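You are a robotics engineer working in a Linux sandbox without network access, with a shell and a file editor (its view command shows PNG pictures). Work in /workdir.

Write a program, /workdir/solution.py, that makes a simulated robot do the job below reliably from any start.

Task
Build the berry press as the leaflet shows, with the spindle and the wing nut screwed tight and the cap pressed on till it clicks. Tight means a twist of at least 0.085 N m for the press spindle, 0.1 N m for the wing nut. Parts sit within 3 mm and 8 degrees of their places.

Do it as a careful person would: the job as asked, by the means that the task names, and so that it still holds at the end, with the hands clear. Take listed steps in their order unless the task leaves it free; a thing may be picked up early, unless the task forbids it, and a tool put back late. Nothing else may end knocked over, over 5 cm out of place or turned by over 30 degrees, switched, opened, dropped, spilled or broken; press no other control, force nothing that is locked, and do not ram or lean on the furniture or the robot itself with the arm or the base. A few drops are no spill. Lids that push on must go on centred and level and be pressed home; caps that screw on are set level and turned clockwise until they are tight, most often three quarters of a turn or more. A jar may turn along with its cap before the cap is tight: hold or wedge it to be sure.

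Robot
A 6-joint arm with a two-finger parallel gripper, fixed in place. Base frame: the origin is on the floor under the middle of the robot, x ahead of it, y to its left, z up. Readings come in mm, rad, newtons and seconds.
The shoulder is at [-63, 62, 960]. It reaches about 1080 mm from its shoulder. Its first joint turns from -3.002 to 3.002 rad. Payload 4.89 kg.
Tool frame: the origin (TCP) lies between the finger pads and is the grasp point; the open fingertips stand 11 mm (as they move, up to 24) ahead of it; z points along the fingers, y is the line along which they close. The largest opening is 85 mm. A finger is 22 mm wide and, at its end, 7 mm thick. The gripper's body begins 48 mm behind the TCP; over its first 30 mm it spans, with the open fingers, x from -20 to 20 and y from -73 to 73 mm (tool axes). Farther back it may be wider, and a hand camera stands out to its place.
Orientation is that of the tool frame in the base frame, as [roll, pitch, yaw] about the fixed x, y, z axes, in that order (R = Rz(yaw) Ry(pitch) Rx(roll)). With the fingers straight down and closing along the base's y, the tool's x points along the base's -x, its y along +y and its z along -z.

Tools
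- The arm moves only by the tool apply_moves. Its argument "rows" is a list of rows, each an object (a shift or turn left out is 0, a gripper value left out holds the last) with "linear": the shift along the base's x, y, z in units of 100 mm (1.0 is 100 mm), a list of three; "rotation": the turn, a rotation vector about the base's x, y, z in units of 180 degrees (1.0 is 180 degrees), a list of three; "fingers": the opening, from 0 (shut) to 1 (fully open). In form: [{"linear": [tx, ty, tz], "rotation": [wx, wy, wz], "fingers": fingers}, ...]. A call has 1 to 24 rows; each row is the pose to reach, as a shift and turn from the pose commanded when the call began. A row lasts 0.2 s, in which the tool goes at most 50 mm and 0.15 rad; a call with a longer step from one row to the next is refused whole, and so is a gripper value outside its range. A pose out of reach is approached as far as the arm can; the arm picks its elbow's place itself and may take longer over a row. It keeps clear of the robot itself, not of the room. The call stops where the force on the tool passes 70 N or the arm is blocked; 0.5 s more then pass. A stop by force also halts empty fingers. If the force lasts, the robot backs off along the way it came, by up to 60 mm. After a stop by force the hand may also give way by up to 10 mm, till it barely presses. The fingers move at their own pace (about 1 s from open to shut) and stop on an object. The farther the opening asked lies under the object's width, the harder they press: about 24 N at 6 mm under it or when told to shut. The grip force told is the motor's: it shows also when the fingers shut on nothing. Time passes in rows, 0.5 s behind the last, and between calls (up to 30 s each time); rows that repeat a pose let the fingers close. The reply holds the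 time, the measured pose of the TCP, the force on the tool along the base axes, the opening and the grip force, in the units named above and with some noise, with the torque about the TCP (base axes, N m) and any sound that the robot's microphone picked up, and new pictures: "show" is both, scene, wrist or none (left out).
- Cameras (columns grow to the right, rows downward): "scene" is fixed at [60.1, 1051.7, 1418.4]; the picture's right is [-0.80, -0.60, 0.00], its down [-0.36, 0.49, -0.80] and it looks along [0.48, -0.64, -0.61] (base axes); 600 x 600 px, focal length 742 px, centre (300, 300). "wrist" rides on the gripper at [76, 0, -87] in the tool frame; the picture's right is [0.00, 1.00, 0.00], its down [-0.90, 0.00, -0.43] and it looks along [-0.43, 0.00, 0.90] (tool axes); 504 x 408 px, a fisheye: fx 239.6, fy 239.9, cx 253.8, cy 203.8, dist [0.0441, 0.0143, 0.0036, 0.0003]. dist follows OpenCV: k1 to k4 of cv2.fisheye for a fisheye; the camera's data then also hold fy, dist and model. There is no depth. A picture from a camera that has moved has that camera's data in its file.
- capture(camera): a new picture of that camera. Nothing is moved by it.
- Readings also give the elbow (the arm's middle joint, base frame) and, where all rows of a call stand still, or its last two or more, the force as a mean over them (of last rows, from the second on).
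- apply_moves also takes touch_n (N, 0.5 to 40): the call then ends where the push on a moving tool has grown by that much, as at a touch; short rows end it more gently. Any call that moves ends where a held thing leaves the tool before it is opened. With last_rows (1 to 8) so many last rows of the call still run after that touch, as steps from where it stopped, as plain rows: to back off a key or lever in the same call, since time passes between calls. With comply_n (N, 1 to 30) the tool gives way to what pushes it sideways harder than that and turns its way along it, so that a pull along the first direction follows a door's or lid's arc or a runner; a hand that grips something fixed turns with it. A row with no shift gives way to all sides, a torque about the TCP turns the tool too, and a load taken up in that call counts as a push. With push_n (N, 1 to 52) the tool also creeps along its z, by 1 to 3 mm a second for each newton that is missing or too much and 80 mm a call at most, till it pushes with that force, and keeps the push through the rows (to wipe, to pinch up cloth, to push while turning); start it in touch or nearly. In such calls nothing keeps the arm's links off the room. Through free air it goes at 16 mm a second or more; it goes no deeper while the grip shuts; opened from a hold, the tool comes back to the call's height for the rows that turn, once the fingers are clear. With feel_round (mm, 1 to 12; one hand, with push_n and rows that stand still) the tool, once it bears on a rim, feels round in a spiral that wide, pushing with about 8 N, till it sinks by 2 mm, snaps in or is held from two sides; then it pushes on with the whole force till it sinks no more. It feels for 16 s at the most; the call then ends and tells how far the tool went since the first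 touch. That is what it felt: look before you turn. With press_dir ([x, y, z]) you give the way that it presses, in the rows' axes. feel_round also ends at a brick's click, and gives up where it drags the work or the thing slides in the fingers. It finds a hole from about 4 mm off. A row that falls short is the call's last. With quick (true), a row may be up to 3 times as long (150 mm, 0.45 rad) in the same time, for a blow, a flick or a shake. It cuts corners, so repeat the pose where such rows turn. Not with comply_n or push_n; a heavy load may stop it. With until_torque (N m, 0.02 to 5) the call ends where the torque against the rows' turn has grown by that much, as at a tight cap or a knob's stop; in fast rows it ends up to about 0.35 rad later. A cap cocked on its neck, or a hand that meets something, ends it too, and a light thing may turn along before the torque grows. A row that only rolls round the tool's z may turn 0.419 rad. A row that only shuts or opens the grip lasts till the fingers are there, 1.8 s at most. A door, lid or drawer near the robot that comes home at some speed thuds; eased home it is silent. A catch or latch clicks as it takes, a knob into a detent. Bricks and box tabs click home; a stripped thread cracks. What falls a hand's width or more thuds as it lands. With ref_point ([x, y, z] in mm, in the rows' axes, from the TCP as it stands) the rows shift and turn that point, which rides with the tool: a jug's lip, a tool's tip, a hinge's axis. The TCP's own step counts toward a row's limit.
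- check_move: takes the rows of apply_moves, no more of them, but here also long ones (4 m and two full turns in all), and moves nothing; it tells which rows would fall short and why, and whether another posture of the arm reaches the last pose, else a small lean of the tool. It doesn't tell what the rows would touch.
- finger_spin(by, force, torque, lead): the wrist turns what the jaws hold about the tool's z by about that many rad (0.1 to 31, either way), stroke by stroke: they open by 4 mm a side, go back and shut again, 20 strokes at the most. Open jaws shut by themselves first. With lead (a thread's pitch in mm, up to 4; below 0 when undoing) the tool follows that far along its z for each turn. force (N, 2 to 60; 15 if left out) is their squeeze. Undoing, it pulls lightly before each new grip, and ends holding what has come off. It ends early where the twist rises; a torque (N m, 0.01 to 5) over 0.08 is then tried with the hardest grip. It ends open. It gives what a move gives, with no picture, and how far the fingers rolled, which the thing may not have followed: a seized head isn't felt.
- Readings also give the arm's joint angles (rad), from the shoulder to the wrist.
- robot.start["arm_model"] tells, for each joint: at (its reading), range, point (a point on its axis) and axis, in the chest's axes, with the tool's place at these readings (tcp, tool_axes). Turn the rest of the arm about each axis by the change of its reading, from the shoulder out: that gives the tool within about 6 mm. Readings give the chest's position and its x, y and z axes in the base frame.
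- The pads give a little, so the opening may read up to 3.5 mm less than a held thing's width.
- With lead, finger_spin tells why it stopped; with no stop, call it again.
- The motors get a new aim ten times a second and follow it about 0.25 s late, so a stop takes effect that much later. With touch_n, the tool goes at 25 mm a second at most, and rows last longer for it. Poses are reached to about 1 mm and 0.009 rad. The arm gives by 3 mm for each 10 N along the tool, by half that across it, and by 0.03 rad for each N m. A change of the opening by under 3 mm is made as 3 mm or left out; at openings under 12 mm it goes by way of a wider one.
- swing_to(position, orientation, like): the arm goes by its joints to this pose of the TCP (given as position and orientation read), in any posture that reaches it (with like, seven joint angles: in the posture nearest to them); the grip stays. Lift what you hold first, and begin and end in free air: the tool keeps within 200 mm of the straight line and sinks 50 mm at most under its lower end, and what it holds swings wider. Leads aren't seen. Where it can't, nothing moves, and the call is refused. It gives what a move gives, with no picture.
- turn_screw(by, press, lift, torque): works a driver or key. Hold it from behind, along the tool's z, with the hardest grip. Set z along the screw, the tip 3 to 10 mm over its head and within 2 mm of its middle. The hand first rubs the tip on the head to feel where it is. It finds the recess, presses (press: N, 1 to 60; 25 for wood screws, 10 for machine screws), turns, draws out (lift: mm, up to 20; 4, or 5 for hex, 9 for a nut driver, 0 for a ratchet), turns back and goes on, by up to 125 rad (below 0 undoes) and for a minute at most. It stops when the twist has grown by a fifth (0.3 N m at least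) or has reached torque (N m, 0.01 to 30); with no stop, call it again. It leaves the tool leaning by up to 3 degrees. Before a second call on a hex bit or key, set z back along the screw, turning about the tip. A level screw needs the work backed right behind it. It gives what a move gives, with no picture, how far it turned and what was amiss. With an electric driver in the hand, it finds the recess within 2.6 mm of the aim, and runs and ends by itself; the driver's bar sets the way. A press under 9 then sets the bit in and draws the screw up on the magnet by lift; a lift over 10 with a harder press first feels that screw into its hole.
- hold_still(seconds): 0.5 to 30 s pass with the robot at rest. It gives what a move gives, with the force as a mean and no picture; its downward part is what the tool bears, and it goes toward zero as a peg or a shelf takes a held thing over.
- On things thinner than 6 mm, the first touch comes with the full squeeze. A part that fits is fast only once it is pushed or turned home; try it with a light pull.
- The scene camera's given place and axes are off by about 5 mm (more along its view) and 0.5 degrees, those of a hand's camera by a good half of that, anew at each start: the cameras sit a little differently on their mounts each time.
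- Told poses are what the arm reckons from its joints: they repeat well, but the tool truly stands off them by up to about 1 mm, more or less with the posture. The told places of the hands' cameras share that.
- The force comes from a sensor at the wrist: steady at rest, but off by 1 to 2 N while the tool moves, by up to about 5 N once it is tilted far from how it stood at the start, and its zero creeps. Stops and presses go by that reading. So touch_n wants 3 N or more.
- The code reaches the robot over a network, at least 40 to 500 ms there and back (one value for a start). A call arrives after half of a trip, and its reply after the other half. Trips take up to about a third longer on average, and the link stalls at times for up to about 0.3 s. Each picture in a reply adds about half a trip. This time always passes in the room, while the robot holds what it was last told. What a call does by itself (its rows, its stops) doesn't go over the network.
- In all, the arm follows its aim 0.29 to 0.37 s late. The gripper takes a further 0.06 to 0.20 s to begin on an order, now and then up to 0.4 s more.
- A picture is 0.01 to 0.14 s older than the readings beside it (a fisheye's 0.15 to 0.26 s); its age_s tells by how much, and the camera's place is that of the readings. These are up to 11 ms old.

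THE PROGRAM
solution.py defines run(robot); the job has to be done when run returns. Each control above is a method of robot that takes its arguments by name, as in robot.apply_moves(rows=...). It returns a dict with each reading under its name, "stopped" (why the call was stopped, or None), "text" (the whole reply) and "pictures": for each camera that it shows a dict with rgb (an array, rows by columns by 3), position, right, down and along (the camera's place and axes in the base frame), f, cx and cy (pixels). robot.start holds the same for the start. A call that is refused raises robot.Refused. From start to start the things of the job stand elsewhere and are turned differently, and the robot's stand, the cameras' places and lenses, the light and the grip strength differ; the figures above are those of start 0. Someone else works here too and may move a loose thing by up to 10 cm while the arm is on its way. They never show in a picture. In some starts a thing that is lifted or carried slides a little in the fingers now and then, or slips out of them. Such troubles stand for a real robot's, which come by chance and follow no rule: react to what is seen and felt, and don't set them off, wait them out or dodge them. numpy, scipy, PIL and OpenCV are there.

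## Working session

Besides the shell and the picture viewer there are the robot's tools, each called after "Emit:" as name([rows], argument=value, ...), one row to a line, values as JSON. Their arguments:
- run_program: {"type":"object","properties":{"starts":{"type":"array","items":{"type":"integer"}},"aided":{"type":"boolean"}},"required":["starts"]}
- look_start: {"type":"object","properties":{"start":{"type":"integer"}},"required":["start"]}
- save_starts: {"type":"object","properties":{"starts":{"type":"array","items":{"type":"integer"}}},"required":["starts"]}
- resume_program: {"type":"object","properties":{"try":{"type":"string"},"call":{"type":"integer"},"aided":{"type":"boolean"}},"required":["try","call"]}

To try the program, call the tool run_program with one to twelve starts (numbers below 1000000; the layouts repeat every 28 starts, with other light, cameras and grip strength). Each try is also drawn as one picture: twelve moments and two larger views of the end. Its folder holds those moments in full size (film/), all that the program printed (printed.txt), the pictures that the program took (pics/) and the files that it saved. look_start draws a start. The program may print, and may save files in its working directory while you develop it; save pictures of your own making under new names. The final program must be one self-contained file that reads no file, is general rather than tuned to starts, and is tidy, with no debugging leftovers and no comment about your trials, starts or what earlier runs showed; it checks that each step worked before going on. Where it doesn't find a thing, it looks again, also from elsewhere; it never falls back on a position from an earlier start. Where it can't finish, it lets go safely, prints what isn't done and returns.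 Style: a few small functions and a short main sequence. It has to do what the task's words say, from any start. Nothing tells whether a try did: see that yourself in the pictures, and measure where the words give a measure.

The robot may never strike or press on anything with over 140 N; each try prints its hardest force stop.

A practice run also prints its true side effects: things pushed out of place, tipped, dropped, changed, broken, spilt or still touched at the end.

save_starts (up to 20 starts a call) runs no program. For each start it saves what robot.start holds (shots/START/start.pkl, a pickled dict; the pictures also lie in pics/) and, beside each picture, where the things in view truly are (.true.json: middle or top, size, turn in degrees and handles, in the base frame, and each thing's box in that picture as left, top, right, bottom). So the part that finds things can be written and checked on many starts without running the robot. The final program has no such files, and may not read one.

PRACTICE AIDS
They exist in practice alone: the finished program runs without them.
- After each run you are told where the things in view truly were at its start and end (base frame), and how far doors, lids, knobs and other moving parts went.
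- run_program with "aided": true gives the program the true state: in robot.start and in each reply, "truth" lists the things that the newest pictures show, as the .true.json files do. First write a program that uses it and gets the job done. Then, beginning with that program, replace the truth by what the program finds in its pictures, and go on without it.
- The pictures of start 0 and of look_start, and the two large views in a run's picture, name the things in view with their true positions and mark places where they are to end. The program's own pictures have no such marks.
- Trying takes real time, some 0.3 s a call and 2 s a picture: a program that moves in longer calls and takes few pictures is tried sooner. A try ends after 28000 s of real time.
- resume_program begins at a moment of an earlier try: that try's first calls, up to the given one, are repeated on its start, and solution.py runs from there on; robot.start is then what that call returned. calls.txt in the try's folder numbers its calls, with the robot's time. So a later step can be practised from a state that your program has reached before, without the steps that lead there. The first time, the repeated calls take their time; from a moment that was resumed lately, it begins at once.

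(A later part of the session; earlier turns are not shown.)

```bash
cd /workdir && cat src/3_vision.py src/4_arm.py
```

```text
# ---------------------------------------------------------------- seeing

SURE = 0.2      # the score from which a thing counts as found
SEEN = 0.12     # the score from which it counts as seen where it was expected
CERTAIN = 0.33  # the same as SURE for a lying stave, which any long edge resembles


class View:
    """A wrist picture, with the camera's pose and a map of its edges."""

    def __init__(self, picture, hand, mount):
        self.lens, self.hand, self.mount = picture, hand, mount
        self.told = np.eye(4)
        axes = np.column_stack([picture["right"], picture["down"], picture["along"]])
        self.told[:3, :3], self.told[:3, 3] = Rotation.from_matrix(axes).as_matrix(), picture["position"]
        self.image = cv2.GaussianBlur(picture["rgb"].astype(np.float32), (0, 0), 0.7)
        gx, gy = (cv2.Sobel(self.image, -1, *order, scale=1 / 8) for order in ((1, 0), (0, 1)))
        doubled = (gx * gx - gy * gy).sum(2) + 2j * (gx * gy).sum(2)
        crest = abs(doubled) / (cv2.dilate(abs(doubled), np.ones((3, 3))) + 1)
        doubled *= crest / (abs(doubled) + 80)
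        self.edge_map = np.dstack([doubled.real, doubled.imag])

    @property
    def camera(self):
        return self.told @ self.mount

    def project(self, points, nudge=np.eye(4)):
        q, lens = apply(inv(self.camera @ nudge), points), self.lens
        off_axis = np.hypot(q[..., 0], q[..., 1]) + 1e-9
        angle = np.arctan2(off_axis, q[..., 2])
        scale = angle * np.polyval([*lens["dist"][::-1], 1], angle ** 2) / off_axis
        return q[..., :2] * scale[..., None] * (lens["f"], lens["fy"]) + (lens["cx"], lens["cy"])

    def in_frame(self, pixels):
        size = np.array(self.image.shape[1::-1])
        offset = pixels - size / 2
        return (abs(offset) < size / 2 - 4).all(-1) & (norm(offset, axis=-1) < 0.51 * size[0])

    def visible(self, thing, others=()):
        """The thing's edge samples, in its own frame, that nothing hides; foreshortened edges get fewer."""
        eye = self.camera[:3, 3]
        edges = own_edges(thing.kind, apply(inv(thing.pose), eye))
        points = apply(thing.pose, edges[:, :3])
        rays = points - eye
        lengths = norm(np.cross(edges[:, 3:] @ thing.pose[:3, :3].T, rays), axis=1) / norm(rays, axis=1)
        seen = self.in_frame(self.project(points)) & (np.diff(np.cumsum(lengths).round(), prepend=0) > 0)
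        ray = thing.at - eye
        for other in (self.hand, *others):
            nearest = eye + ray * np.clip((other.at - eye) @ ray / (ray @ ray), 0, 1)
            if norm(other.at - nearest) > other.kind.radius + thing.kind.radius:
                continue
            back = inv(other.pose)
            for solid in other.kind.solids:
                seen[seen] = ~solid.hides(apply(back, points[seen]), apply(back, eye))
        return edges[seen]

    def trace(self, pose, edges):
        """Where the edge samples fall in the picture, and their normals there."""
        pixels = self.project(apply(pose, edges[:, :3]))
        along = self.project(apply(pose, edges[:, :3] + 0.2 * edges[:, 3:])) - pixels
        return pixels, along[:, ::-1] * (-1, 1) / (norm(along, axis=1)[:, None] + 1e-9)

    def best_shift(self, pixels, normals, slide):
        """The shift, of up to slide pixels, that lays an outline best on the picture's edges."""
        pixels, normals = (a[::1 + len(a) // 300] for a in (pixels, normals))
        shifts = np.mgrid[-slide:slide + 1, -slide:slide + 1].reshape(2, -1).T
        support = (sample(self.edge_map, pixels + shifts[:, None]) * doubled_angle(normals)).sum((1, 2))
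        support = cv2.GaussianBlur(support.reshape(2 * slide + 1, -1), (0, 0), 1.0).ravel()
        return shifts[np.argmax(support * (1 - 0.1 * norm(shifts, axis=1) / max(slide, 1)))]

    def snap(self, pose, edges, reach, slide):
        """The picture's edges nearest to the model's: their pixels, normals and weights."""
        pixels, normals = self.trace(pose, edges)
        pixels += self.best_shift(pixels, normals, slide)
        steps = np.arange(-reach - 1, reach + 1.01, 0.25)
        line = pixels[:, None] + normals[:, None] * steps[:, None]
        profile = sum(sample(self.image, line + k * normals[:, None, ::-1] * (1, -1)) for k in (-1, 0, 1)) / 3
        slope = norm(profile[:, 4:] - profile[:, :-4], axis=2)
        before, here, after, steps = slope[:, :-2], slope[:, 1:-1], slope[:, 2:], steps[3:-3]
        peaks = np.sqrt(here) * (here >= before) * (here > after)
        pick = np.arange(len(edges)), np.argmax(peaks * np.exp(-(steps / reach) ** 2), 1)
        fine = (before - after)[pick] / np.minimum((before + after - 2 * here)[pick], -1e-6) / 8
        weights = (peaks[pick] / 4.5).clip(0, 1) ** 2 * 100 / (len(edges) + 30)
        return pixels + normals * (steps[pick[1]] + fine.clip(-0.25, 0.25))[:, None], normals, weights

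    def shown(self, pose, edges):
        """For each edge sample, how well the picture shows an edge that runs the same way (-1 to 1), and that way."""
        pixels, normals = self.trace(pose, edges)
        ways = doubled_angle(normals)
        return (sample(self.edge_map, pixels[None])[0] * ways).sum(1), ways

    def support(self, pose, edges):
        """How many of the samples the picture shows; what lines of one direction alone give doesn't count."""
        shown, ways = self.shown(pose, edges)
        return shown.sum() - norm((shown - shown.mean()) @ ways)


def sample(image, pixels):
    return cv2.remap(image, pixels.astype(np.float32), None, cv2.INTER_CUBIC)


def doubled_angle(v):
    x, y = v[..., :1], v[..., 1:]
    return np.concatenate([x * x - y * y, 2 * x * y], -1) / (x * x + y * y + 1e-9)


def own_edges(kind, eye):
    edges = np.vstack([solid.edges(eye) for solid in kind.solids])
    for solid in kind.solids:
        edges = edges[~solid.hides(edges[:, :3], eye)]
    return edges


def sightings(views, thing, others):
    return [(view, edges) for view in views if len(edges := view.visible(thing, others))]


def rated(views, thing, others=()):
    """The thing, scored by how much of its outline the pictures show."""
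    seen = sightings(views, thing, others)
    shown = sum(view.support(thing.pose, edges) for view, edges in seen)
    return Thing(thing.kind, thing.pose, shown / (sum(len(edges) for _, edges in seen) + 5))


def best(things):
    return max(things, key=lambda thing: thing.score)


def nudged(pose, step):
    """The pose shifted by step[:3] and turned by step[3:6] hundredths of a radian, in the base's axes."""
    return frame(pose[:3, 3] + step[:3], step[3:6] / 100) @ shifted(pose, -pose[:3, 3])


def fit(views, thing, freedom, others=(), slide=6, mount_freedom=0.0):
    """The thing at the pose that fits the pictures best. freedom: how far each of nudged's steps may go."""
    spread = np.r_[freedom, np.zeros(6) + mount_freedom].astype(float)
    x, free, mount = np.zeros(12), np.flatnonzero(spread), views[0].mount
    for reach, slide in ((1, slide), (3, slide // 2), (2.5, 0), (2, 0), (1.5, 0)):
        pose = nudged(thing.pose, x)
        seen = sightings(views, Thing(thing.kind, pose), others)
        if not seen:
            return Thing(thing.kind, thing.pose, 0.0)
        found = [view.snap(pose, edges, reach, slide) for view, edges in seen]
        weights = np.concatenate([weight for _, _, weight in found])

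        def misses(step):
            at, nudge = nudged(thing.pose, x + step), frame(step[6:9], step[9:] / 100)
            return np.concatenate([((view.project(apply(at, edges[:, :3]), nudge) - pixels) * normals).sum(1)
                                   for (view, edges), (pixels, normals, _) in zip(seen, found)])

        miss = misses(np.zeros(12))
        slopes = np.column_stack([misses(0.1 * np.eye(12)[k]) - miss for k in free]) / 0.1
        prior, step = 1 / spread[free] ** 2, np.zeros(12)
        for tolerance in np.geomspace(reach + slide, reach / 3, 10):
            trust = slopes.T * weights / (1 + ((miss + slopes @ step[free]) / tolerance) ** 2)
            step[free] = -np.linalg.solve(trust @ slopes + np.diag(prior), trust @ miss + prior * x[free])
        x += step
        if np.any(mount_freedom):
            mount[:] = mount @ frame(step[6:9], step[9:] / 100)
    return rated(views, Thing(thing.kind, nudged(thing.pose, x)), others)


class Sweep:
    """The edges that some pictures show in level slices of a region, for sliding a part's outline over."""
    CELL = 2.0

    def __init__(self, views, low, high):
        self.views, self.slices = views, {}
        lines = [a + self.CELL * np.arange((b - a) // (4 * self.CELL) * 4) for a, b in zip(low, high)]
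        self.grid = np.dstack(np.meshgrid(*lines, indexing="ij"))

    def slice(self, z):
        z = self.CELL * round(z / self.CELL)
        if z not in self.slices:
            size = self.grid.shape[1::-1]
            points = np.pad(cv2.resize(self.grid, None, fx=0.25, fy=0.25), ((0, 0), (0, 0), (0, 1)), constant_values=z)
            total, weights = 0, 0.15
            for view in self.views:
                pixels, ray = view.project(points), view.camera[:3, 3] - points
                weight = view.in_frame(pixels) * (pixels[..., 1] < 232) * (ray[..., 2] / norm(ray, axis=2)).clip(0) ** 4
                flat = sample(view.image, cv2.resize(pixels, size))
                gx, gy = (cv2.Sobel(flat, -1, *order, scale=1 / 8) for order in ((0, 1), (1, 0)))
                doubled = np.dstack([(gx * gx - gy * gy).sum(2), 2 * (gx * gy).sum(2)])
                weight = cv2.resize(weight.astype(np.float32), size)[..., None]
                total, weights = total + weight * doubled / (norm(doubled, axis=2)[..., None] + 100), weights + weight
            self.slices[z] = total / weights
        return self.slices[z]

    def scores(self, kind, pose):
        """How well the outline from above fits, with the pose shifted to each cell."""
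        edges = own_edges(kind, 1e4 * pose[2, :3])
        edges = edges[abs(edges[:, 3:] @ pose[2, :3]) < 0.8]
        points = apply(pose, edges[:, :3])
        edges, points = (a[::1 + len(a) // 100] for a in (edges, points))
        votes = -doubled_angle((edges[:, 3:] @ pose[:3, :3].T)[:, :2]).astype(np.float32)
        total = np.zeros(self.grid.shape[:2], np.float32)
        for point, vote in zip(points, votes):
            i, j = np.round(point[:2] / self.CELL).astype(int)
            cut = self.slice(point[2])[max(i, 0):len(total) + min(i, 0), max(j, 0):total.shape[1] + min(j, 0)]
            total[max(-i, 0):, max(-j, 0):][:len(cut), :cut.shape[1]] += cut[..., 0] * vote[0] + cut[..., 1] * vote[1]
        return total / len(points)

    def candidates(self, kind, poses):
        """The places at which one of the poses fits better than round about, the best first."""
        scores = np.array([self.scores(kind, pose) for pose in poses])
        top = scores.max(0)
        peaks = map(tuple, np.argwhere(top == cv2.dilate(top, np.ones((9, 9)))))
        for i, j in sorted(peaks, key=lambda cell: -top[cell]):
            yield Thing(kind, shifted(poses[scores[:, i, j].argmax()], (*self.grid[i, j], 0)), top[i, j])


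def fit_pan(views, guess, others=(), mount_freedom=0.0):
    """The pan near the guess: first its place, then the least turn that suits its sockets."""
    outline = Kind("rings", RIM_AND_BOSS) if guess.kind is PAN else guess.kind
    pose = fit(views, Thing(outline, guess.pose), (9, 9, 0.3, 0, 0, 0), others, 14, mount_freedom).pose
    turns = np.radians(np.arange(-18, 18, 1.5))
    turned = best(rated(views[:3], Thing(guess.kind, pose @ spin(turn)), others) for turn in turns)
    return fit(views, turned, (2, 2, 0.3, 0, 0, 3), others, 0, mount_freedom)


def calibrate(views, guess):
    """The empty pan's pose, its spout included; the camera's mount, which the views share, is corrected with it."""
    mount, trials = views[0].mount, []
    for ahead in range(-15, 16, 5):
        mount[:] = frame((0, 0, ahead))
        trials.append((fit_pan(views, guess, (), (3, 3, 3, 0.6, 0.6, 0.6)), mount.copy()))
    pan, mount[:] = max(trials, key=lambda trial: trial[0].score)
    spout = best(rated(views, Thing(Kind("spout", SPOUT), pan.pose @ spin(k * PI / 5))) for k in range(10))
    return Thing(PAN, spout.pose, pan.score)


def nearest_views(views, thing, count=3):
    def distance(view):
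        pixel = view.project(thing.at + 20 * UP)
        return norm(view.camera[:3, 3] - thing.at) + 1e3 * (not view.in_frame(pixel) or pixel[1] > 235)
    return sorted(views, key=distance)[:count]


@lru_cache
def in_holder(kind):
    return Kind(kind.name, kind.solids + [kind.holder], kind.period) if kind.holder else kind


def resting(kind, heading, tilt, top, roll=0):
    """The pose in which a part rests on a level top."""
    pose = spin(heading) @ frame(turn=(0, tilt, 0)) @ spin(roll)
    return raised(pose, top - Thing(kind, pose).bottom)


def leaning_poses(kind):
    """The ways in which a part may lean against an edge of the board."""
    return [spin(k * PI / 4) @ frame((0, 0, TABLE_TOP + 6), (lean, 0, 0)) for k in range(8) for lean in kind.leans]


def resting_poses(kind, tilt=0):
    """Poses that stand for all the ways in which a part may rest at this tilt, whichever end is which."""
    headings = np.arange(0, PI if tilt else kind.period or 0.1, PI / 24 if kind.period else PI / 12)
    tops = [BOARD_TOP] if kind.holder or kind.name == PAN.name else [TABLE_TOP + 5] if tilt else [TABLE_TOP, BOARD_TOP]
    rolls = (0, PI / 2) if tilt and kind.period else (0,)
    flat = [resting(kind, heading, tilt, top, roll) for top, heading, roll in product(tops, headings, rolls)]
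    return flat + leaning_poses(kind)


def moved_to(thing, pose):
    """The thing at this pose, but with its middle where it was."""
    return Thing(thing.kind, shifted(pose, thing.middle - Thing(thing.kind, pose).middle))


def settled(thing):
    """The thing resting flat on the table or the board."""
    level = moved_to(thing, resting(thing.kind, thing.heading, thing.tilt, 0))
    return Thing(thing.kind, raised(level.pose, min(TABLE_TOP - level.bottom, BOARD_TOP - level.bottom, key=abs)))


def end_for_end(thing):
    return Thing(thing.kind, thing.pose @ frame(thing.kind.height * UP, (PI, 0, 0)), thing.score)


def orient_nut(views, nut, others):
    """The wing nut with its ends the right way round: the wings sit nearer its top."""
    return max(nut, end_for_end(nut), key=lambda way: fit(views, way, (2, 2, 1, 0, 0, 3), others, 2).score)


def orient_cap(views, cap):
    """The cap with its ends the right way round: the open one has a dark middle."""
    def facing(view, way):
        ray = way.at - view.camera[:3, 3]
        return ray @ way.pose[:3, 2] / norm(ray)

    view, way = max(product(views, (cap, end_for_end(cap))), key=lambda pair: facing(*pair))
    middle, face = (np.median(sample(view.image, view.project(apply(way.pose, np.insert(ring(radius), 2, 0, 1)))[None]))
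                    for radius in (2, 7.5))
    return way if middle < 0.75 * face else end_for_end(way)


def orient_by_mark(views, part):
    """A stave or the spindle with its ends the right way round: the colour changes along the stud or the thread."""
    def contrast(way):
        pixels = [view.project(apply(way.pose, lines)) for view in views]
        changes = sum((np.diff(sample(view.image, along), axis=0) ** 2).sum() for view, along in zip(views, pixels))
        return changes * (3 + way.pose[2, 2])   # in doubt, it is upright

    x, low, high = part.kind.mark
    lines = np.linspace([(-x, 0, low), (x, 0, low)], [(-x, 0, high), (x, 0, high)], 40)
    return max(part, end_for_end(part), key=contrast)


def propped_spindle(views, pan):
    """The likeliest way in which the spindle leans on the basket's top, from outside or from within."""
    ways = [(65, 92, -lean) for lean in (0.3, 0.45, 0.6, 0.75)] + [(37, 70, lean) for lean in (0.2, 0.35, 0.5, 0.65)]
    poses = [pan.pose @ spin(turn) @ frame((radius, 0, 92), skew * UP) @ frame(turn=(0, lean, 0))
             @ frame(-rise / np.cos(lean) * UP) for radius, rise, lean in ways
             for turn in np.arange(0, 2 * PI, 10 / radius) for skew in (-0.5, -0.25, 0, 0.25, 0.5)]
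    views = nearest_views(views, pan)
    return best(fit(views, Thing(SPINDLE, pose), (5, 5, 4, 12, 12, 0)) for pose in poses)


def fit_resting(views, guess, others, close=False):
    """The part near the guess: flat on the table or the board, unless it fits clearly better tilted."""
    kind, level, slide = guess.kind, frame(guess.at, guess.heading * UP), 8 if close else 3

    def fit_flat(start, slide=slide):
        return fit(views, start, (5, 5, 0.3, 0, 0, 8 * start.has_heading), others, slide)

    def fit_free(start):
        return fit(views, start, (5, 5, 4, 12, 12, 8 * start.has_heading), others, slide)

    if guess.bottom > BOARD_TOP + 15:
        return fit_free(guess)
    if kind.holder and not guess.lies:
        level[2, 3] = BOARD_TOP
        found = fit_flat(Thing(in_holder(kind), level))
        leans = (-0.28, -0.14, 0.14, 0.28) if close and found.score < SURE else ()
        leaning = [fit_free(Thing(kind, level @ frame(turn=(0, lean, 0)))) for lean in leans]
        beside = [fit_flat(Thing(kind, level @ frame((lean * kind.height, 0, 0)))) for lean in leans]
        found = best([found] + leaning + beside + ([fit_free(guess)] if 0.2 < guess.slant < 1 else []))
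        return Thing(kind, found.pose, found.score)
    if kind.holder:     # fallen, it may reach further either way, lie across something or be rolled over by its stud
        guess = best(fit_free(Thing(kind, guess.pose @ frame(along * UP))) for along in (-16, -8, 0, 8, 16))
        for axis, turns in (level[:3, 1], (-0.25, 0, 0.25)), (guess.pose[:3, 2], (-0.6, 0, 0.6, 1.5)):
            guess = best(fit_free(moved_to(guess, frame(turn=turn * axis) @ guess.pose)) for turn in turns)
    if kind is CAP:
        ways = resting_poses(kind)[:1] + resting_poses(kind, PI / 2)[::2]
        guess = best(fit_flat(settled(moved_to(guess, way))) for way in ways)
    leaning = [Thing(kind, shifted(pose, guess.at * (1, 1, 0))) for pose in leaning_poses(kind)]
    free = best(map(fit_free, [guess] + leaning))
    if leaning:
        free = best([free, fit_free(free)])
    if len(kind.rests) > 1:
        free = best([free, fit_free(end_for_end(free))])
    flat = fit_flat(settled(free), 2)
    return flat if flat.score > 0.85 * free.score else free


# ---------------------------------------------------------------- the arm

DOWN = frame(turn=(0, PI, 0))
SHOULDER = np.array([60.0, 0.0, 960.0])     # on the first joint's axis


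class Trouble(Exception):
    """A step did not work out, but may be tried again."""


class Stuck(Exception):
    """The job can't go on."""


def tool(at, yaw, lean=(0, 0, 0)):
    return frame(at, lean) @ spin(yaw) @ DOWN


def bearing(point):
    """The way that the arm faces when its wrist is over this point."""
    x, y = point[:2] - SHOULDER[:2]
    return np.arctan2(y, x) - np.arcsin(min(133.3 / np.hypot(x, y), 1))


def wrist_of(pose):
    """The wrist's pose for a pose of the tool: x along its middle joint's axis, y along its first's."""
    centre = pose[:3, 3] - 242 * pose[:3, 2]
    level = frame(centre, bearing(centre) * UP)
    return level @ frame(turn=(0, np.arctan2(-level[:3, 0] @ pose[:3, 2], -pose[2, 2]), 0))


def strain(pose):
    """A cost under 4 for poses that the arm reaches with ease, rising steeply toward its limits."""
    wrist = wrist_of(pose)
    reach = apply(wrist, (-99.7, -133.3, 0)) - SHOULDER
    nearest = 175 + 0.7 * max(-reach[2], 0)     # below the shoulder, the robot's body is in the forearm's way
    roll = abs(np.arctan2(wrist[:3, 0] @ pose[:3, 1], -wrist[:3, 0] @ pose[:3, 0]))
    fold = np.arcsin(-wrist[:3, 1] @ pose[:3, 2])   # toward the forearm, which the open fingers would touch
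    return max(norm(reach) - 793, nearest - norm(reach), 0) ** 2 + 4e3 * max(roll - 2.6, fold - 0.75, 0) + roll


def between(start, goal, step=45, turn=0.135):
    """Evenly spaced poses up to the goal; the hand rolls the way that its last joint allows."""
    ends = []
    for pose in (start, goal):
        facing = bearing(pose[:3, 3])
        ends.append(np.r_[pose[:3, 3], facing + wrap(yaw_of(pose @ DOWN) - facing), lean_of(-pose[:3, 2])])
    change = ends[1] - ends[0]
    count = int(np.ceil(max(norm(change[:3]) / step, norm(change[3:]) / turn, 1)))
    return [tool(q[:3], q[3], q[4:]) for q in np.linspace(*ends, count + 1)[1:]]


def viewpoint(point, offset, roll=0):
    """A pose from which the point lies at this offset in the tool's axes, leaning outward if it is far."""
    poses = [tool(point, bearing(point)) @ frame(turn=(0, -lean, 0)) @ spin(roll) @ frame(-np.array(offset))
             for lean in np.arange(0, 0.8, 0.1)]
    return min(poses, key=lambda pose: strain(pose) + 50 * (1 + pose[2, 2]))


class Arm:
    """The robot, moved by poses in the base frame."""

    def __init__(self, robot):
        self.robot, self.mount, self.clicked = robot, np.eye(4), False
        self.read(robot.start)
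        self.aim = self.pose

    def read(self, reply):
        self.reply, self.opening = reply, reply["opening"]
        self.pose = frame(reply["position"], Rotation.from_euler("xyz", reply["orientation"]).as_rotvec())
        self.clicked |= any(sound in str(reply.get("heard")) for sound in ("snap", "click"))

    def call(self, control, **arguments):
        """Runs a control that moves the tool as it sees fit."""
        self.read(getattr(self.robot, control)(**arguments))
        self.aim = self.pose

    def follow(self, path, opening=None, **options):
        """Runs along the poses; tells whether it came to their end."""
        fingers = {} if opening is None else {"fingers": min(opening, 85) / 85}
        for first in range(0, len(path), 24):
            poses = path[first:first + 24]
            rows = [dict(linear=list((pose[:3, 3] - self.aim[:3, 3]) / 100),
                         rotation=list(turn_of(pose @ inv(self.aim)) / PI), **fingers) for pose in poses]
            self.call("apply_moves", rows=rows, **options)
            miss = inv(poses[-1]) @ self.pose
            shift, turn = norm(miss[:3, 3]), norm(turn_of(miss))
            if self.reply["stopped"]:
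                return False
            if shift < 1.5 and turn < 0.02:
                self.aim = poses[-1] @ frame(miss[:3, 3] / 2, turn_of(miss) / 2)
            elif first + 24 < len(path) and (shift > 30 or turn > 0.1):
                return False
        return True

    def move(self, goal, opening=None, step=45, turn=0.135, **options):
        return self.follow(between(self.aim, goal, step, turn) + [goal], opening, **options)

    def feel_to(self, goal):
        """Moves gently till the goal or a touch; tells how far above the goal it is then."""
        self.move(goal, step=3.5, touch_n=4)
        return self.pose[2, 3] - goal[2, 3]

    def press(self, force, **options):
        self.call("apply_moves", rows=[{}] * 8, push_n=force, **options)

    def set_fingers(self, opening):
        self.follow([self.aim], opening)

    def view(self):
        picture = self.robot.capture(camera="wrist")["pictures"]["wrist"]
        return View(picture, Thing(gripper(round(self.opening)), self.pose), self.mount)
```

```bash
cd /workdir && cat src/5_bench.py
```

```text
# ---------------------------------------------------------------- the bench

WORK_AREA = (200, -100), (790, 1000)
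SURVEYS = ([(400, y) for y in range(850, 0, -160)] + [(560, y) for y in range(110, 800, 160)],
           [(600, y) for y in range(830, 0, -160)] + [(360, y) for y in range(110, 950, 160)])
SLACK = 14      # how much wider than a part the fingers open
SLIDE = 28      # how far a part may slide down in the fingers


@dataclass(eq=False)
class Load(Thing):
    """The part in the hand, with its pose in the tool's frame."""
    width: float = 0.0
    taken_at: np.ndarray = None     # the tool's pose when it was taken


def on_board(pose):
    return frame((*pose[:2, 3], BOARD_TOP), yaw_of(pose) * UP)


class Bench:
    """What is known of the things on the bench, and the ways to move and look among them."""

    def __init__(self, robot):
        self.arm = Arm(robot)
        self.board = self.leaflet = self.load = None
        self.pan = None     # with all that has been built into it
        self.loose = []
        self.holders = []   # the parts with holders, as they stood at first
        self.tried = []     # the tool's poses for the grips so far

    def things(self, but=None):
        return [thing for thing in [self.pan] + self.loose if thing not in (None, but)]

    def build_in(self, part, seat):
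        self.loose.remove(part)
        solids = [solid.placed(seat) for solid in part.kind.solids]
        self.pan.kind = Kind(PAN.name, self.pan.kind.solids + solids, PAN.period)

    def carried(self, pose):
        return [Thing(self.load.kind, pose @ self.load.pose)] if self.load else []

    def unload(self, pose):
        """Counts the part in the hand as loose again, to be looked for where this pose of the tool puts it."""
        self.loose += self.carried(pose)
        self.load = None

    def gaps(self, pose, opening, enough, but=None):
        """The room between the hand, with its load, and each thing."""
        hand = [Thing(gripper(round(opening)), pose), Thing(CAMERA, pose), Thing(WRIST, wrist_of(pose))]
        around = filter(None, [TABLE, self.board, self.leaflet] + self.things(but))
        return np.array([min(gap(part, thing, enough) for part in hand + self.carried(pose)) for thing in around])

    def free_place(self, part):
        """A place on the board, near the part, with room round it."""
        places = apply(self.board.pose, [(x, y, 10) for x in range(-100, 51, 25) for y in range(-325, 326, 25)])
        taken = np.vstack([thing.points for thing in self.things(but=part) + self.holders])
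        return min(places, key=lambda place: norm(place - part.at) - 9 * min(norm(taken - place, axis=1).min(), 90))

    def standing_places(self, part):
        """Poses at which a part can be stood: the nearest empty holders if it needs one, else a free place."""
        empty = [holder.pose for holder in self.holders if holder.kind is part.kind
                 and not any(overlap(holder, thing) for thing in self.things(but=part))]
        return sorted(empty, key=lambda pose: norm(pose[:3, 3] - SHOULDER))[:3] or [frame(self.free_place(part))]

    def is_sunk(self, thing):
        """Whether a fit has put a thing into the table or the board."""
        foot = (*thing.middle[:2], thing.bottom + 3)
        return any(top.kind.solids[0].distance(apply(inv(top.pose), [foot])) < -2 for top in (TABLE, self.board))

    def has_room(self, thing, others):
        """Whether a thing can be at its place: clear of the others, and on the board if it stands in a holder."""
        beside_board = BOARD.solids[0].distance(apply(inv(self.board.pose), [(*thing.at[:2], TABLE_TOP)]))[0] > 0
        if beside_board and thing.kind.holder and not thing.lies:
            return False
        return not any(overlap(thing, other) for other in others)

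    def headroom(self, pose, opening, room):
        """How far the hand has to go up from this pose to have that much room."""
        lifts = (lift for lift in range(0, 200, 10) if self.gaps(raised(pose, lift), opening, room).min() >= room)
        return next(lifts, 200)

    def rise(self):
        arm = self.arm
        arm.move(raised(arm.aim, self.headroom(arm.aim, arm.opening, 15)), step=20)

    def travel(self, goal, opening=None, near_enough=8):
        """Goes to the goal over whatever stands in the way. A load is carried low and gently."""
        arm = self.arm
        path = [arm.aim] + between(arm.aim, goal, 40, 0.4)
        if self.load:
            path[1:-1] = [raised(pose, min(arm.aim[2, 3], goal[2, 3]) - pose[2, 3]) for pose in path[1:-1]]
        heights = np.array([pose[2, 3] for pose in path])
        for k, pose in enumerate(path[1:-1], 1):
            if lift := self.headroom(pose, max(opening or 0, arm.opening), SLIDE + 4 if self.load else 18):
                heights[k - 1:k + 2] = heights[k - 1:k + 2].clip(pose[2, 3] + lift)
        heights = np.minimum(np.maximum.accumulate(heights), np.maximum.accumulate(heights[::-1])[::-1])
        path = [raised(pose, height - pose[2, 3]) for pose, height in zip(path, heights)]
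        corners, step = [arm.aim, path[0]] + path + [path[-1], goal], 20 if self.load else 45
        rows = [pose for start, end in zip(corners, corners[1:]) for pose in between(start, end, step)]
        arrived = arm.follow(rows, opening)
        self.check_load()
        if "force" in str(arm.reply["stopped"]):
            raise Stuck("the hand ran into something")
        if not arrived or norm(arm.pose[:3, 3] - goal[:3, 3]) > near_enough:
            raise Trouble(f"the arm stopped on its way ({arm.reply['stopped']})")

    def check_load(self):
        if self.load and (self.arm.opening < self.load.width - 5 or self.arm.reply["grip_force"] < 4):
            self.unload(raised(self.arm.pose, self.load.taken_at[2, 3] - self.arm.pose[2, 3]))
            raise Trouble(f"the {self.loose[-1].kind.name} slipped out of the fingers")

    def back_off(self):
        """After a mishap: lets go of what isn't being carried, and gets clear."""
        if not self.load:
            self.arm.set_fingers(self.arm.opening + SLACK)
        self.rise()

    def view_from(self, pose):
        self.travel(raised(pose, self.headroom(pose, 85, 25)), None if self.load else 85, 80)
        return self.arm.view()

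    def close_views(self, thing):
        points = thing.points
        middle, height = (points.min(0) + points.max(0)) / 2, np.ptp(points[:, 2])
        poses = [viewpoint(middle, (20, side, 65 + height / 2)) for side in (-45, 45)]
        poses.sort(key=lambda pose: norm(pose[:3, 3] - self.arm.aim[:3, 3]))
        return [self.view_from(pose) for pose in poses]

    def side_views(self, part):
        """Slanting pictures from across its heading, or of its ends if it lies, as far as the arm reaches."""
        roll = wrap(bearing(part.at) - part.heading + PI / 2 * part.lies, PI)
        poses = [viewpoint(part.middle, (40, side, 40), roll) for side in (-120, 120)]
        return [self.view_from(pose) for pose in poses if strain(pose) < min(map(strain, poses)) + 50]

    def survey(self, places):
        return [self.view_from(viewpoint(np.array([x, y, BOARD_TOP]), (35, 0, 215))) for x, y in places]

    def find_pan(self, sweep):
        """Looks at the pan from all round, which also tells how the camera sits on its mount."""
        guess = next(pan for pan in sweep.candidates(PAN, resting_poses(PAN)) if self.has_room(pan, [self.leaflet]))
        stations = (40, 155, 2.4, 0), (20, 165, 0.8, 0), (-15, 155, 0, 0.5), (60, 155, -0.8, 0), (0, 155, -2.4, 0)
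        poses = [frame(guess.at, (bearing(guess.at) + yaw) * UP) @ frame((ahead, 0, height), (0, -lean, 0)) @ DOWN
                 for ahead, height, yaw, lean in stations]
        pan = calibrate([self.view_from(pose) for pose in poses], guess)
        return pan if pan.score > SURE else None

    def find_board(self, sweep):
        poses = [frame((0, 0, TABLE_TOP), turn * UP) for turn in np.radians(np.arange(-5, 5.1, 0.5))]
        guesses = islice(sweep.candidates(BOARD, poses), 6)
        self.board = best(fit(sweep.views, guess, (3, 3, 0, 0, 0, 1), (), 2) for guess in guesses)
        self.leaflet = Thing(LEAFLET, self.board.pose @ frame((273, 0, 0)))

    def search(self, sweep, wanted, but=None):
        """The likeliest places for so many parts of each wanted kind, clear of the board and the other things."""
        others = [self.leaflet] + [thing for thing in self.things(but) if thing.score > SEEN]
        ways = [(kind, tilt) for kind in wanted for tilt in kind.rests
                if tilt < PI and (but or not (tilt and kind.holder))]
        guesses = []
        for kind, tilt in ways:
            outlines = sweep.candidates(kind if tilt else in_holder(kind), resting_poses(kind, tilt))
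            things = (Thing(kind, outline.pose) for outline in outlines)
            guesses += islice((thing for thing in things if self.has_room(thing, others)), 3 * wanted[kind] + 4)
        fits = [fit_resting(nearest_views(sweep.views, guess), guess, others) for guess in guesses]
        found, missing = [], dict(wanted)
        for thing in sorted(fits, key=lambda thing: -thing.score):
            if missing[thing.kind] and not self.is_sunk(thing) and self.has_room(thing, others + found):
                found.append(thing)
                missing[thing.kind] -= 1
        return found

    def take_stock(self):
        """Finds the board, the pan and the parts; looks a second time, from elsewhere, if any is in doubt."""
        views, count = [], sum(sum(wanted.values()) for wanted in KIT)
        for places in SURVEYS:
            views += self.survey(places)
            if not self.pan:
                sweep = Sweep(views, *WORK_AREA)
                self.find_board(sweep)
                self.pan = self.find_pan(sweep)
            sweep, self.loose = Sweep(views, *WORK_AREA), []
            self.find_board(sweep)
            for wanted in KIT:
                self.loose += self.search(sweep, wanted)
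            self.holders = [Thing(part.kind, part.pose) for part in self.loose if part.kind.holder]
            if self.pan and sum(part.score > SURE for part in self.loose) == count:
                return
        if not self.pan:
            raise Stuck("the pan was not found")

    def measure(self, thing, guess):
        """Measures a thing from close by, if two pictures in a row show it near the guess."""
        views = self.close_views(guess)
        others = self.things(but=thing) + self.carried(self.arm.pose)
        found = fit_pan(views, guess, others) if thing is self.pan else fit_resting(views, guess, others, close=True)
        weakest = min(rated([view], found, others).score for view in views)
        needed = CERTAIN if thing.kind is STAVE and found.lies else SURE
        if found.score < needed or weakest < 0.45 * found.score or self.is_sunk(found):
            return False
        if thing.kind.mark:
            found = orient_by_mark(views, found)
        elif thing.kind is NUT:
            found = orient_nut(self.side_views(found), found, others)
        elif thing.kind is CAP:
            found = orient_cap(self.side_views(found) if found.lies else views, found)
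        thing.pose, thing.score = found.pose, found.score
        return True

    def locate(self, thing):
        """Measures where a thing is now; if it isn't there, looks round the place and then everywhere."""
        if thing.score > 0 and self.measure(thing, thing):
            return
        middle = thing.at[:2]
        nearby = middle + [(-60, -70), (40, 0), (-60, 70), (0, 90)], (middle - 150, middle + 150)
        for places, area in (nearby, *((places, WORK_AREA) for places in SURVEYS)):
            views = self.survey(places)
            guesses = self.search(Sweep(views, *area), {thing.kind: 3}, thing)
            if thing.kind is SPINDLE:
                guesses.append(propped_spindle(views, self.pan))
            for guess in sorted(guesses, key=lambda guess: -guess.score):
                if thing is self.pan:
                    guess.pose = shifted(thing.pose, (guess.at - thing.at) * (1, 1, 0))
                if guess.score > SEEN and self.measure(thing, guess):
                    return
        thing.score = 0
        raise Trouble(f"the {thing.kind.name} was not found")

    def locate_neighbours(self, part):
        """Measures anew whatever may have been moved up against a part."""
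        for thing in self.things(but=part):
            if thing.score > 0 and not thing.kind.holder and gap(part, thing, 130) < 130:
                self.locate(thing)

    def has_stayed(self, thing, view):
        """Whether a new picture shows the thing where it was measured."""
        others = self.things(but=thing) + self.carried(self.arm.pose)
        found = fit([view], thing, (3, 3, 0, 0, 0, 4 * thing.has_heading), others, 6)
        sight = thing.middle - view.camera[:3, 3]
        return found.score > SEEN and norm(np.cross(found.points - thing.points, sight), axis=1).max() < 3 * norm(sight)
```

```bash
cd /workdir && cat src/6_build.py
```

```text
# ---------------------------------------------------------------- picking and placing

SPINDLE_TWIST, NUT_TWIST = 0.12, 0.18       # N m, with a margin over what the task asks


@dataclass
class Grip:
    """The tool's poses that take a part and set it down, and the width between the fingers."""
    here: np.ndarray
    there: np.ndarray
    width: float
    cost: float


def crowding(bench, part, pose, width):
    """A cost for how near the open hand comes to other things than the part."""
    gaps = bench.gaps(pose, width + SLACK, 10, part)
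    return 0.5 * ((10 - gaps) ** 2).sum() + 500 * (0.8 - gaps).clip(0).sum()


def is_awkward(bench, part, grip, margin=0):
    costs = [crowding(bench, part, pose, grip.width + 2 * margin) for pose in (grip.here, raised(grip.there, 10))]
    return grip.cost + strain(grip.here) + sum(costs) > AWKWARD


def easiest_way(seat, period, in_hand):
    """Of the turns at which a part fits its seat, the one that the arm reaches best."""
    ways = [seat @ spin(turn) for turn in np.arange(0, 2 * PI, period or PI / 6)]
    return min(ways, key=lambda way: strain(raised(way @ inv(in_hand), 60)))


def grips_for_seats(part, seats, leans=None):
    """Ways to take an upright part to any of the seats. A tall one that leans is best taken so that it can't swing."""
    for hold, seat in product(part.kind.holds, seats):
        for yaw, lean in product(hold.yaws, hold.leans if leans is None else leans):
            tips = frame(hold.tips + 11 * abs(np.sin(lean)) * UP, yaw * UP) @ frame(turn=(0, lean, 0))
            grip = tips @ frame(fingertips(hold.width) * UP) @ DOWN
            there = easiest_way(seat, part.kind.period, inv(grip)) @ grip
            swing = abs((part.pose @ spin(yaw))[2, 0]) if part.kind.holder else 0
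            yield Grip(part.pose @ grip, there, hold.width, hold.cost + 60 * abs(lean) + 400 * swing)


def grip_that_turns(part, tips, lean, place, turn, width, cost):
    """A grip with the fingertips at a pose, leaning along its x, that sets the part down turned back by so much."""
    tips = raised(tips, max(part.bottom + 1.5 + 11 * abs(np.sin(lean)) - tips[2, 3], 0))
    here = tips @ frame(turn=(0, lean, 0)) @ frame(fingertips(width) * UP) @ DOWN
    turned = frame(turn=(0, -turn, 0)) @ inv(tips)
    after = Thing(part.kind, turned @ part.pose)
    there = place @ shifted(turned, (*-after.middle[:2], -after.bottom)) @ here
    return [Grip(here @ spin(roll), there @ spin(roll), width, cost + 20 * (lean * np.cos(roll) > 0.6))
            for roll in (0, PI)]


def level_hold(part):
    """The hold on a fallen part at which the fingers close level."""
    return min(part.kind.holds, key=lambda hold: round(abs((part.pose @ spin(hold.yaws[0]))[2, 1])))


def grips_for_turning(part, places):
    """Ways to turn a fallen part toward upright, leaning one way to take it and the other to set it down.
    The wing nut can't turn far enough for that: it is set on a wing, past its balance."""
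    kind, hold = part.kind, level_hold(part)
    turn = min(part.slant - kind.rests[kind.rests.index(part.tilt) - 1], 2.0)
    for yaw, lean in product([0] if part.lies else hold.yaws, (0.7, 0.87)):
        tips = frame(apply(part.pose, kind.waist * UP), (part.heading + yaw) * UP)
        for place in (place @ spin(way) for place in places for way in (hold.yaws if kind.holder else ANY_YAW)):
            yield from grip_that_turns(part, tips, lean, place, turn, hold.width, norm(turn_of(inv(place) @ tips)))


def grips_for_laying(bench, part):
    """Ways to lay a fallen part on a free place, pointing so that the hand can come at it to turn it."""
    def effort(place):
        hand = place @ frame(20 * UP, (0, 0.8, 0)) @ frame(30 * UP) @ DOWN @ spin(PI)
        return strain(hand) + crowding(bench, part, hand, width)

    free, width = bench.free_place(part), level_hold(part).width
    place = min((frame(free, yaw * UP) for yaw in ANY_YAW), key=effort)
    holds = (0, -5, 0), (PI / 2, -5, 0) if part.lies else (0, 3.5, 60)
    for (across, height, cost), lean in product(holds, np.arange(-0.6, 0.7, 0.3)):
        tips = frame(part.middle + height * UP, (part.heading + across) * UP)
        yield from grip_that_turns(part, tips, lean, place @ spin(across), 0,
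                                   part.kind.height if across else width, cost + 60 * abs(lean))


def choose_grip(bench, part, grips):
    """The grip with most room and ease at both ends of its way, preferring one that has not been tried."""
    def effort(grip):
        at_end = max(strain(grip.there), strain(raised(grip.there, 60)))
        return grip.cost + strain(grip.here) + strain(raised(grip.here, lift)) + at_end

    lift, least, choice = np.ptp(part.points[:, 2]) + 20, np.inf, None
    for cost, grip in sorted(((effort(grip), grip) for grip in grips), key=lambda pair: pair[0]):
        if cost < least:
            cost += sum(crowding(bench, part, pose, grip.width) for pose in (grip.here, grip.there))
            cost += 40 * sum(apart(gripper(0), grip.here, tried) < 15 for tried in bench.tried)
            least, choice = (cost, grip) if cost < least else (least, choice)
    return choice


def pick(bench, part, grip):
    arm, name, width = bench.arm, part.kind.name, grip.width
    bench.tried.append(grip.here)
    above = grip.here @ frame((apply(inv(grip.here), part.points)[:, 2].min() - fingertips(width) - 12) * UP)
    bench.travel(above, width + SLACK)
    if not bench.has_stayed(part, arm.view()):
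        raise Trouble(f"the {name} has moved")
    short = arm.feel_to(grip.here)
    if arm.reply["stopped"]:
        arm.move(raised(arm.pose, 1.5))
    if short < 3:
        arm.set_fingers(0)
    if short >= 3 or abs(arm.opening - width) > 3:
        part.score = 0
        raise Trouble(f"the fingers missed the {name}")
    in_hand = frame((inv(arm.pose) @ grip.here)[:3, 3] * (1, 0, 1)) @ inv(grip.here) @ part.pose
    if not part.has_heading:
        in_hand = in_hand @ spin(np.arctan2(-in_hand[1, 0], in_hand[1, 1]))
    bench.loose.remove(part)
    bench.load = Load(part.kind, in_hand, width=width, taken_at=arm.pose)
    arm.move(raised(grip.here, 20), step=10)
    bench.check_load()


def lower(bench, goal, near_enough=5, at_worst=0):
    """Lowers the held part to the goal; where it catches, pushes gently and then feels round for the way in."""
    arm, goal = bench.arm, goal.copy()
    for feel in ({}, {"feel_round": 4}, {}, {"feel_round": 6}):
        short = arm.feel_to(raised(goal, -3)) - 3
        bench.check_load()
        if short > 2.5 and arm.reply["stopped"]:
            arm.press(10, press_dir=[0, 0, -1], **feel)
            goal[:2, 3], short = arm.pose[:2, 3], arm.pose[2, 3] - goal[2, 3]
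        if short < near_enough:
            break
    bench.check_load()
    if short >= max(near_enough, at_worst):
        raise Trouble(f"the {bench.load.kind.name} did not go in")


def release(bench, width):
    bench.unload(bench.arm.pose)
    bench.arm.set_fingers(width + SLACK)
    bench.rise()


def set_down(bench, pose):
    bench.travel(raised(pose, SLIDE + 12))
    lower(bench, pose, at_worst=SLIDE)
    release(bench, bench.load.width)


def fetch(bench, kind, seat):
    """Takes a part: of those that stand, the farthest. One that has fallen over or is awkward to take
    is first stood on a better place."""
    for _ in range(8):
        parts = [part for part in bench.loose if part.kind is kind]
        if not parts:
            raise Stuck(f"no {kind.name} was found")
        part = max(parts, key=lambda part: (part.score > 0, not part.tilt, norm(part.at - SHOULDER)))
        if part.score == 0:
            bench.locate_neighbours(part)
        bench.locate(part)
        if not part.tilt:
            grip = choose_grip(bench, part, grips_for_seats(part, [bench.pan.pose @ seat]))
            if not is_awkward(bench, part, grip):
                return pick(bench, part, grip)
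            leans = np.arange(-0.6, 0.7, 0.15)
            grip = choose_grip(bench, part, grips_for_seats(part, bench.standing_places(part), leans))
        elif any(other.score > 0 and not other.tilt for other in parts):
            continue
        else:
            grip = choose_grip(bench, part, grips_for_turning(part, bench.standing_places(part)))
            if is_awkward(bench, part, grip, 3):
                grip = choose_grip(bench, part, grips_for_laying(bench, part))
        pick(bench, part, grip)
        set_down(bench, grip.there)
    raise Stuck(f"the {kind.name} could not be stood up")


def line_up(bench, seat, period):
    """Brings the held part over its seat, sure that the pan is still there; gives the tool's pose that sets it in."""
    for _ in range(4):
        way = easiest_way(bench.pan.pose @ seat, period, bench.load.pose)
        goal, lift = way @ inv(bench.load.pose), bench.pan.points[:, 2].max() + 14 - way[2, 3]
        bench.travel(raised(goal, lift))
        if bench.has_stayed(bench.pan, bench.arm.view()):
            bench.arm.move(raised(goal, lift - 4))
            return goal
        bench.locate(bench.pan)
    raise Trouble("the pan keeps moving")


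def sits_at(bench, part, seat):
    """Looks whether a part that was let go sits at its seat."""
    expected = Thing(part.kind, bench.pan.pose @ seat)
    views, others = bench.close_views(expected), bench.things(but=part)
    if part.kind is NUT:    # its wings may point any way
        expected = best(rated(views, Thing(NUT, expected.pose @ spin(turn)), others) for turn in np.arange(0, PI, 0.05))
    found = fit(views, expected, (1, 1, 5, 2, 2, 8 * part.has_heading), others, 6)
    part.pose, miss = found.pose if found.score > SEEN else on_board(found.pose), inv(expected.pose) @ found.pose
    return found.score > SEEN and norm(miss[:3, 3]) < 3 and norm(turn_of(miss)) < 0.13


# ---------------------------------------------------------------- the steps of the leaflet

def set_on(bench, seat, near_enough=8):
    lower(bench, line_up(bench, seat, bench.load.kind.period), near_enough)
    release(bench, bench.load.width)


def slide_on(bench, seat):
    """For the plate, whose last few millimetres the palm can't follow past the spindle."""
    set_on(bench, raised(seat, 10))


def start_thread(bench, seat, near_enough=5):
    """Sets the held part on its thread and gives it half a turn, till a light pull shows that it has caught."""
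    arm, pan, load = bench.arm, bench.pan, bench.load
    for aside in (0, 0), (1.5, 0), (-1.5, 0), (0, 1.5), (0, -1.5), (3.5, 0), (-3.5, 0), (0, 3.5), (0, -3.5):
        wound_up = bearing(pan.at) + PI / 2 - yaw_of(pan.pose) + yaw_of(DOWN @ load.pose)
        lower(bench, line_up(bench, seat @ frame((*aside, 0), wound_up * UP), 2 * PI), near_enough)
        arm.follow(between(arm.aim, arm.aim @ load.pose @ spin(PI) @ inv(load.pose)), push_n=5)
        came_off = arm.move(raised(arm.pose, 10), step=1.2, touch_n=max(arm.reply["wrist_force"][2], 0) + 6)
        bench.check_load()
        if not came_off:
            return bench.unload(arm.pose)
    raise Trouble(f"the {load.kind.name} did not catch its thread")


def screw_spindle(bench, seat):
    arm, width = bench.arm, bench.load.width
    start_thread(bench, raised(seat, 5.5), SLIDE)
    for _ in range(6):
        arm.call("finger_spin", by=15, force=15, torque=SPINDLE_TWIST, lead=1.0)
        if "torque" in str(arm.reply["stopped"]):
            return release(bench, width)
        if arm.opening < width - 5:
            break
    raise Stuck("the spindle did not come tight")


def turn_till_tight(arm, goal):
    """Rolls the hand on to the goal; tells whether the nut came tight on the way."""
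    at_rest = arm.reply["torque"][2]
    if arm.move(goal, turn=0.39, until_torque=NUT_TWIST):
        return False
    for _ in range(12):     # a fast turn springs back after its stop, so the rest goes in small steps
        arm.follow([arm.aim @ spin(0.1)] * 2)
        if arm.reply["torque"][2] - at_rest > NUT_TWIST:
            return True
    return False


def screw_nut(bench, seat):
    """Half a turn at a time, lifting the open fingers over the wings to go back."""
    arm, load, pan = bench.arm, bench.load, bench.pan
    start_thread(bench, raised(seat, 9.4))
    half_turn = pan.pose @ spin(PI) @ inv(pan.pose)
    home = tool(apply(pan.pose @ seat, [0, 0, 2 + fingertips(load.width)]), bearing(pan.at) + PI / 2)
    for stroke in range(1, 20):
        grip = raised(home, max(9.4 - 0.75 * stroke, 0.75))
        arm.set_fingers(load.width + SLACK)
        arm.move(raised(half_turn @ grip, 30))
        arm.move(raised(grip, 30), turn=0.39)
        arm.move(grip)
        arm.set_fingers(0)
        if turn_till_tight(arm, raised(half_turn @ grip, -0.75)):
            return release(bench, load.width)
    raise Stuck("the wing nut did not come tight")


def press_cap(bench, seat):
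    """Sets the cap on the spindle's tip, then presses it with the shut fingertips till it clicks."""
    arm = bench.arm
    arm.clicked = False
    set_on(bench, raised(seat, 2), 5)
    top = tool(apply(bench.pan.pose @ seat, [0, 0, 18.5 + fingertips(0)]), bearing(bench.pan.at))
    arm.move(raised(top, 20))
    arm.set_fingers(0)
    arm.feel_to(raised(top, -2))
    for force in (15, 30, 42, 52):
        if force <= 30 or not arm.clicked:
            arm.press(force)
    arm.move(raised(arm.pose, 60))
    if not arm.clicked:
        raise Stuck("the cap did not click")


def leaflet_steps():
    """Each part, its seat in the pan's frame and how it is fitted. Every other stave goes in first, to leave room."""
    sockets = [spin(k * PI / 5) @ frame((48.35, 0, 24)) for k in (0, 2, 4, 6, 8, 1, 3, 5, 7, 9)]
    stack = [(HOOP, 78, 0, set_on), (SPINDLE, 24, 0, screw_spindle), (PLATE, 34, 0, slide_on),
             (BLOCK, 100, 0, set_on), (BLOCK, 114, PI / 2, set_on), (WASHER, 128, 0, set_on),
             (NUT, 136, 0, screw_nut), (CAP, 153, 0, press_cap)]
    return ([(STAVE, seat, set_on) for seat in sockets]
            + [(kind, frame(height * UP, yaw * UP), action) for kind, height, yaw, action in stack])


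def install(bench, kind, seat, action):
    """Fetches a part and fits it; after a mishap, tries again with a new grip."""
    for _ in range(8):
        try:
            if bench.load:
                set_down(bench, bench.load.taken_at)
                bench.locate(bench.pan)
            fetch(bench, kind, seat)
            action(bench, seat)
            if sits_at(bench, bench.loose[-1], seat):
                return bench.build_in(bench.loose[-1], seat)
            raise (Trouble if action in (set_on, slide_on) else Stuck)(f"the {kind.name} is not at its seat")
        except Trouble as trouble:
            print(f"Trying again: {trouble}.")
            bench.back_off()
    raise Stuck(f"the {kind.name} could not be fitted")


def let_go(bench):
    """Sets down what the hand still holds: where it was taken, or else right under the hand."""
    try:
        bench.back_off()
        if bench.load:
            set_down(bench, bench.load.taken_at)
    except (Trouble, Stuck, bench.arm.robot.Refused):
        if bench.load:
            bench.arm.feel_to(raised(bench.arm.pose, -200))
            release(bench, bench.load.width)


def run(robot):
    bench, steps = Bench(robot), leaflet_steps()
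    try:
        bench.take_stock()
        while steps:
            install(bench, *steps[0])
            steps.pop(0)
        print("The press is built.")
    except (Trouble, Stuck, robot.Refused) as reason:
        print(f"Stopped: {reason}. Not done: {', '.join(kind.name for kind, _, _ in steps)}.")
        let_go(bench)
```

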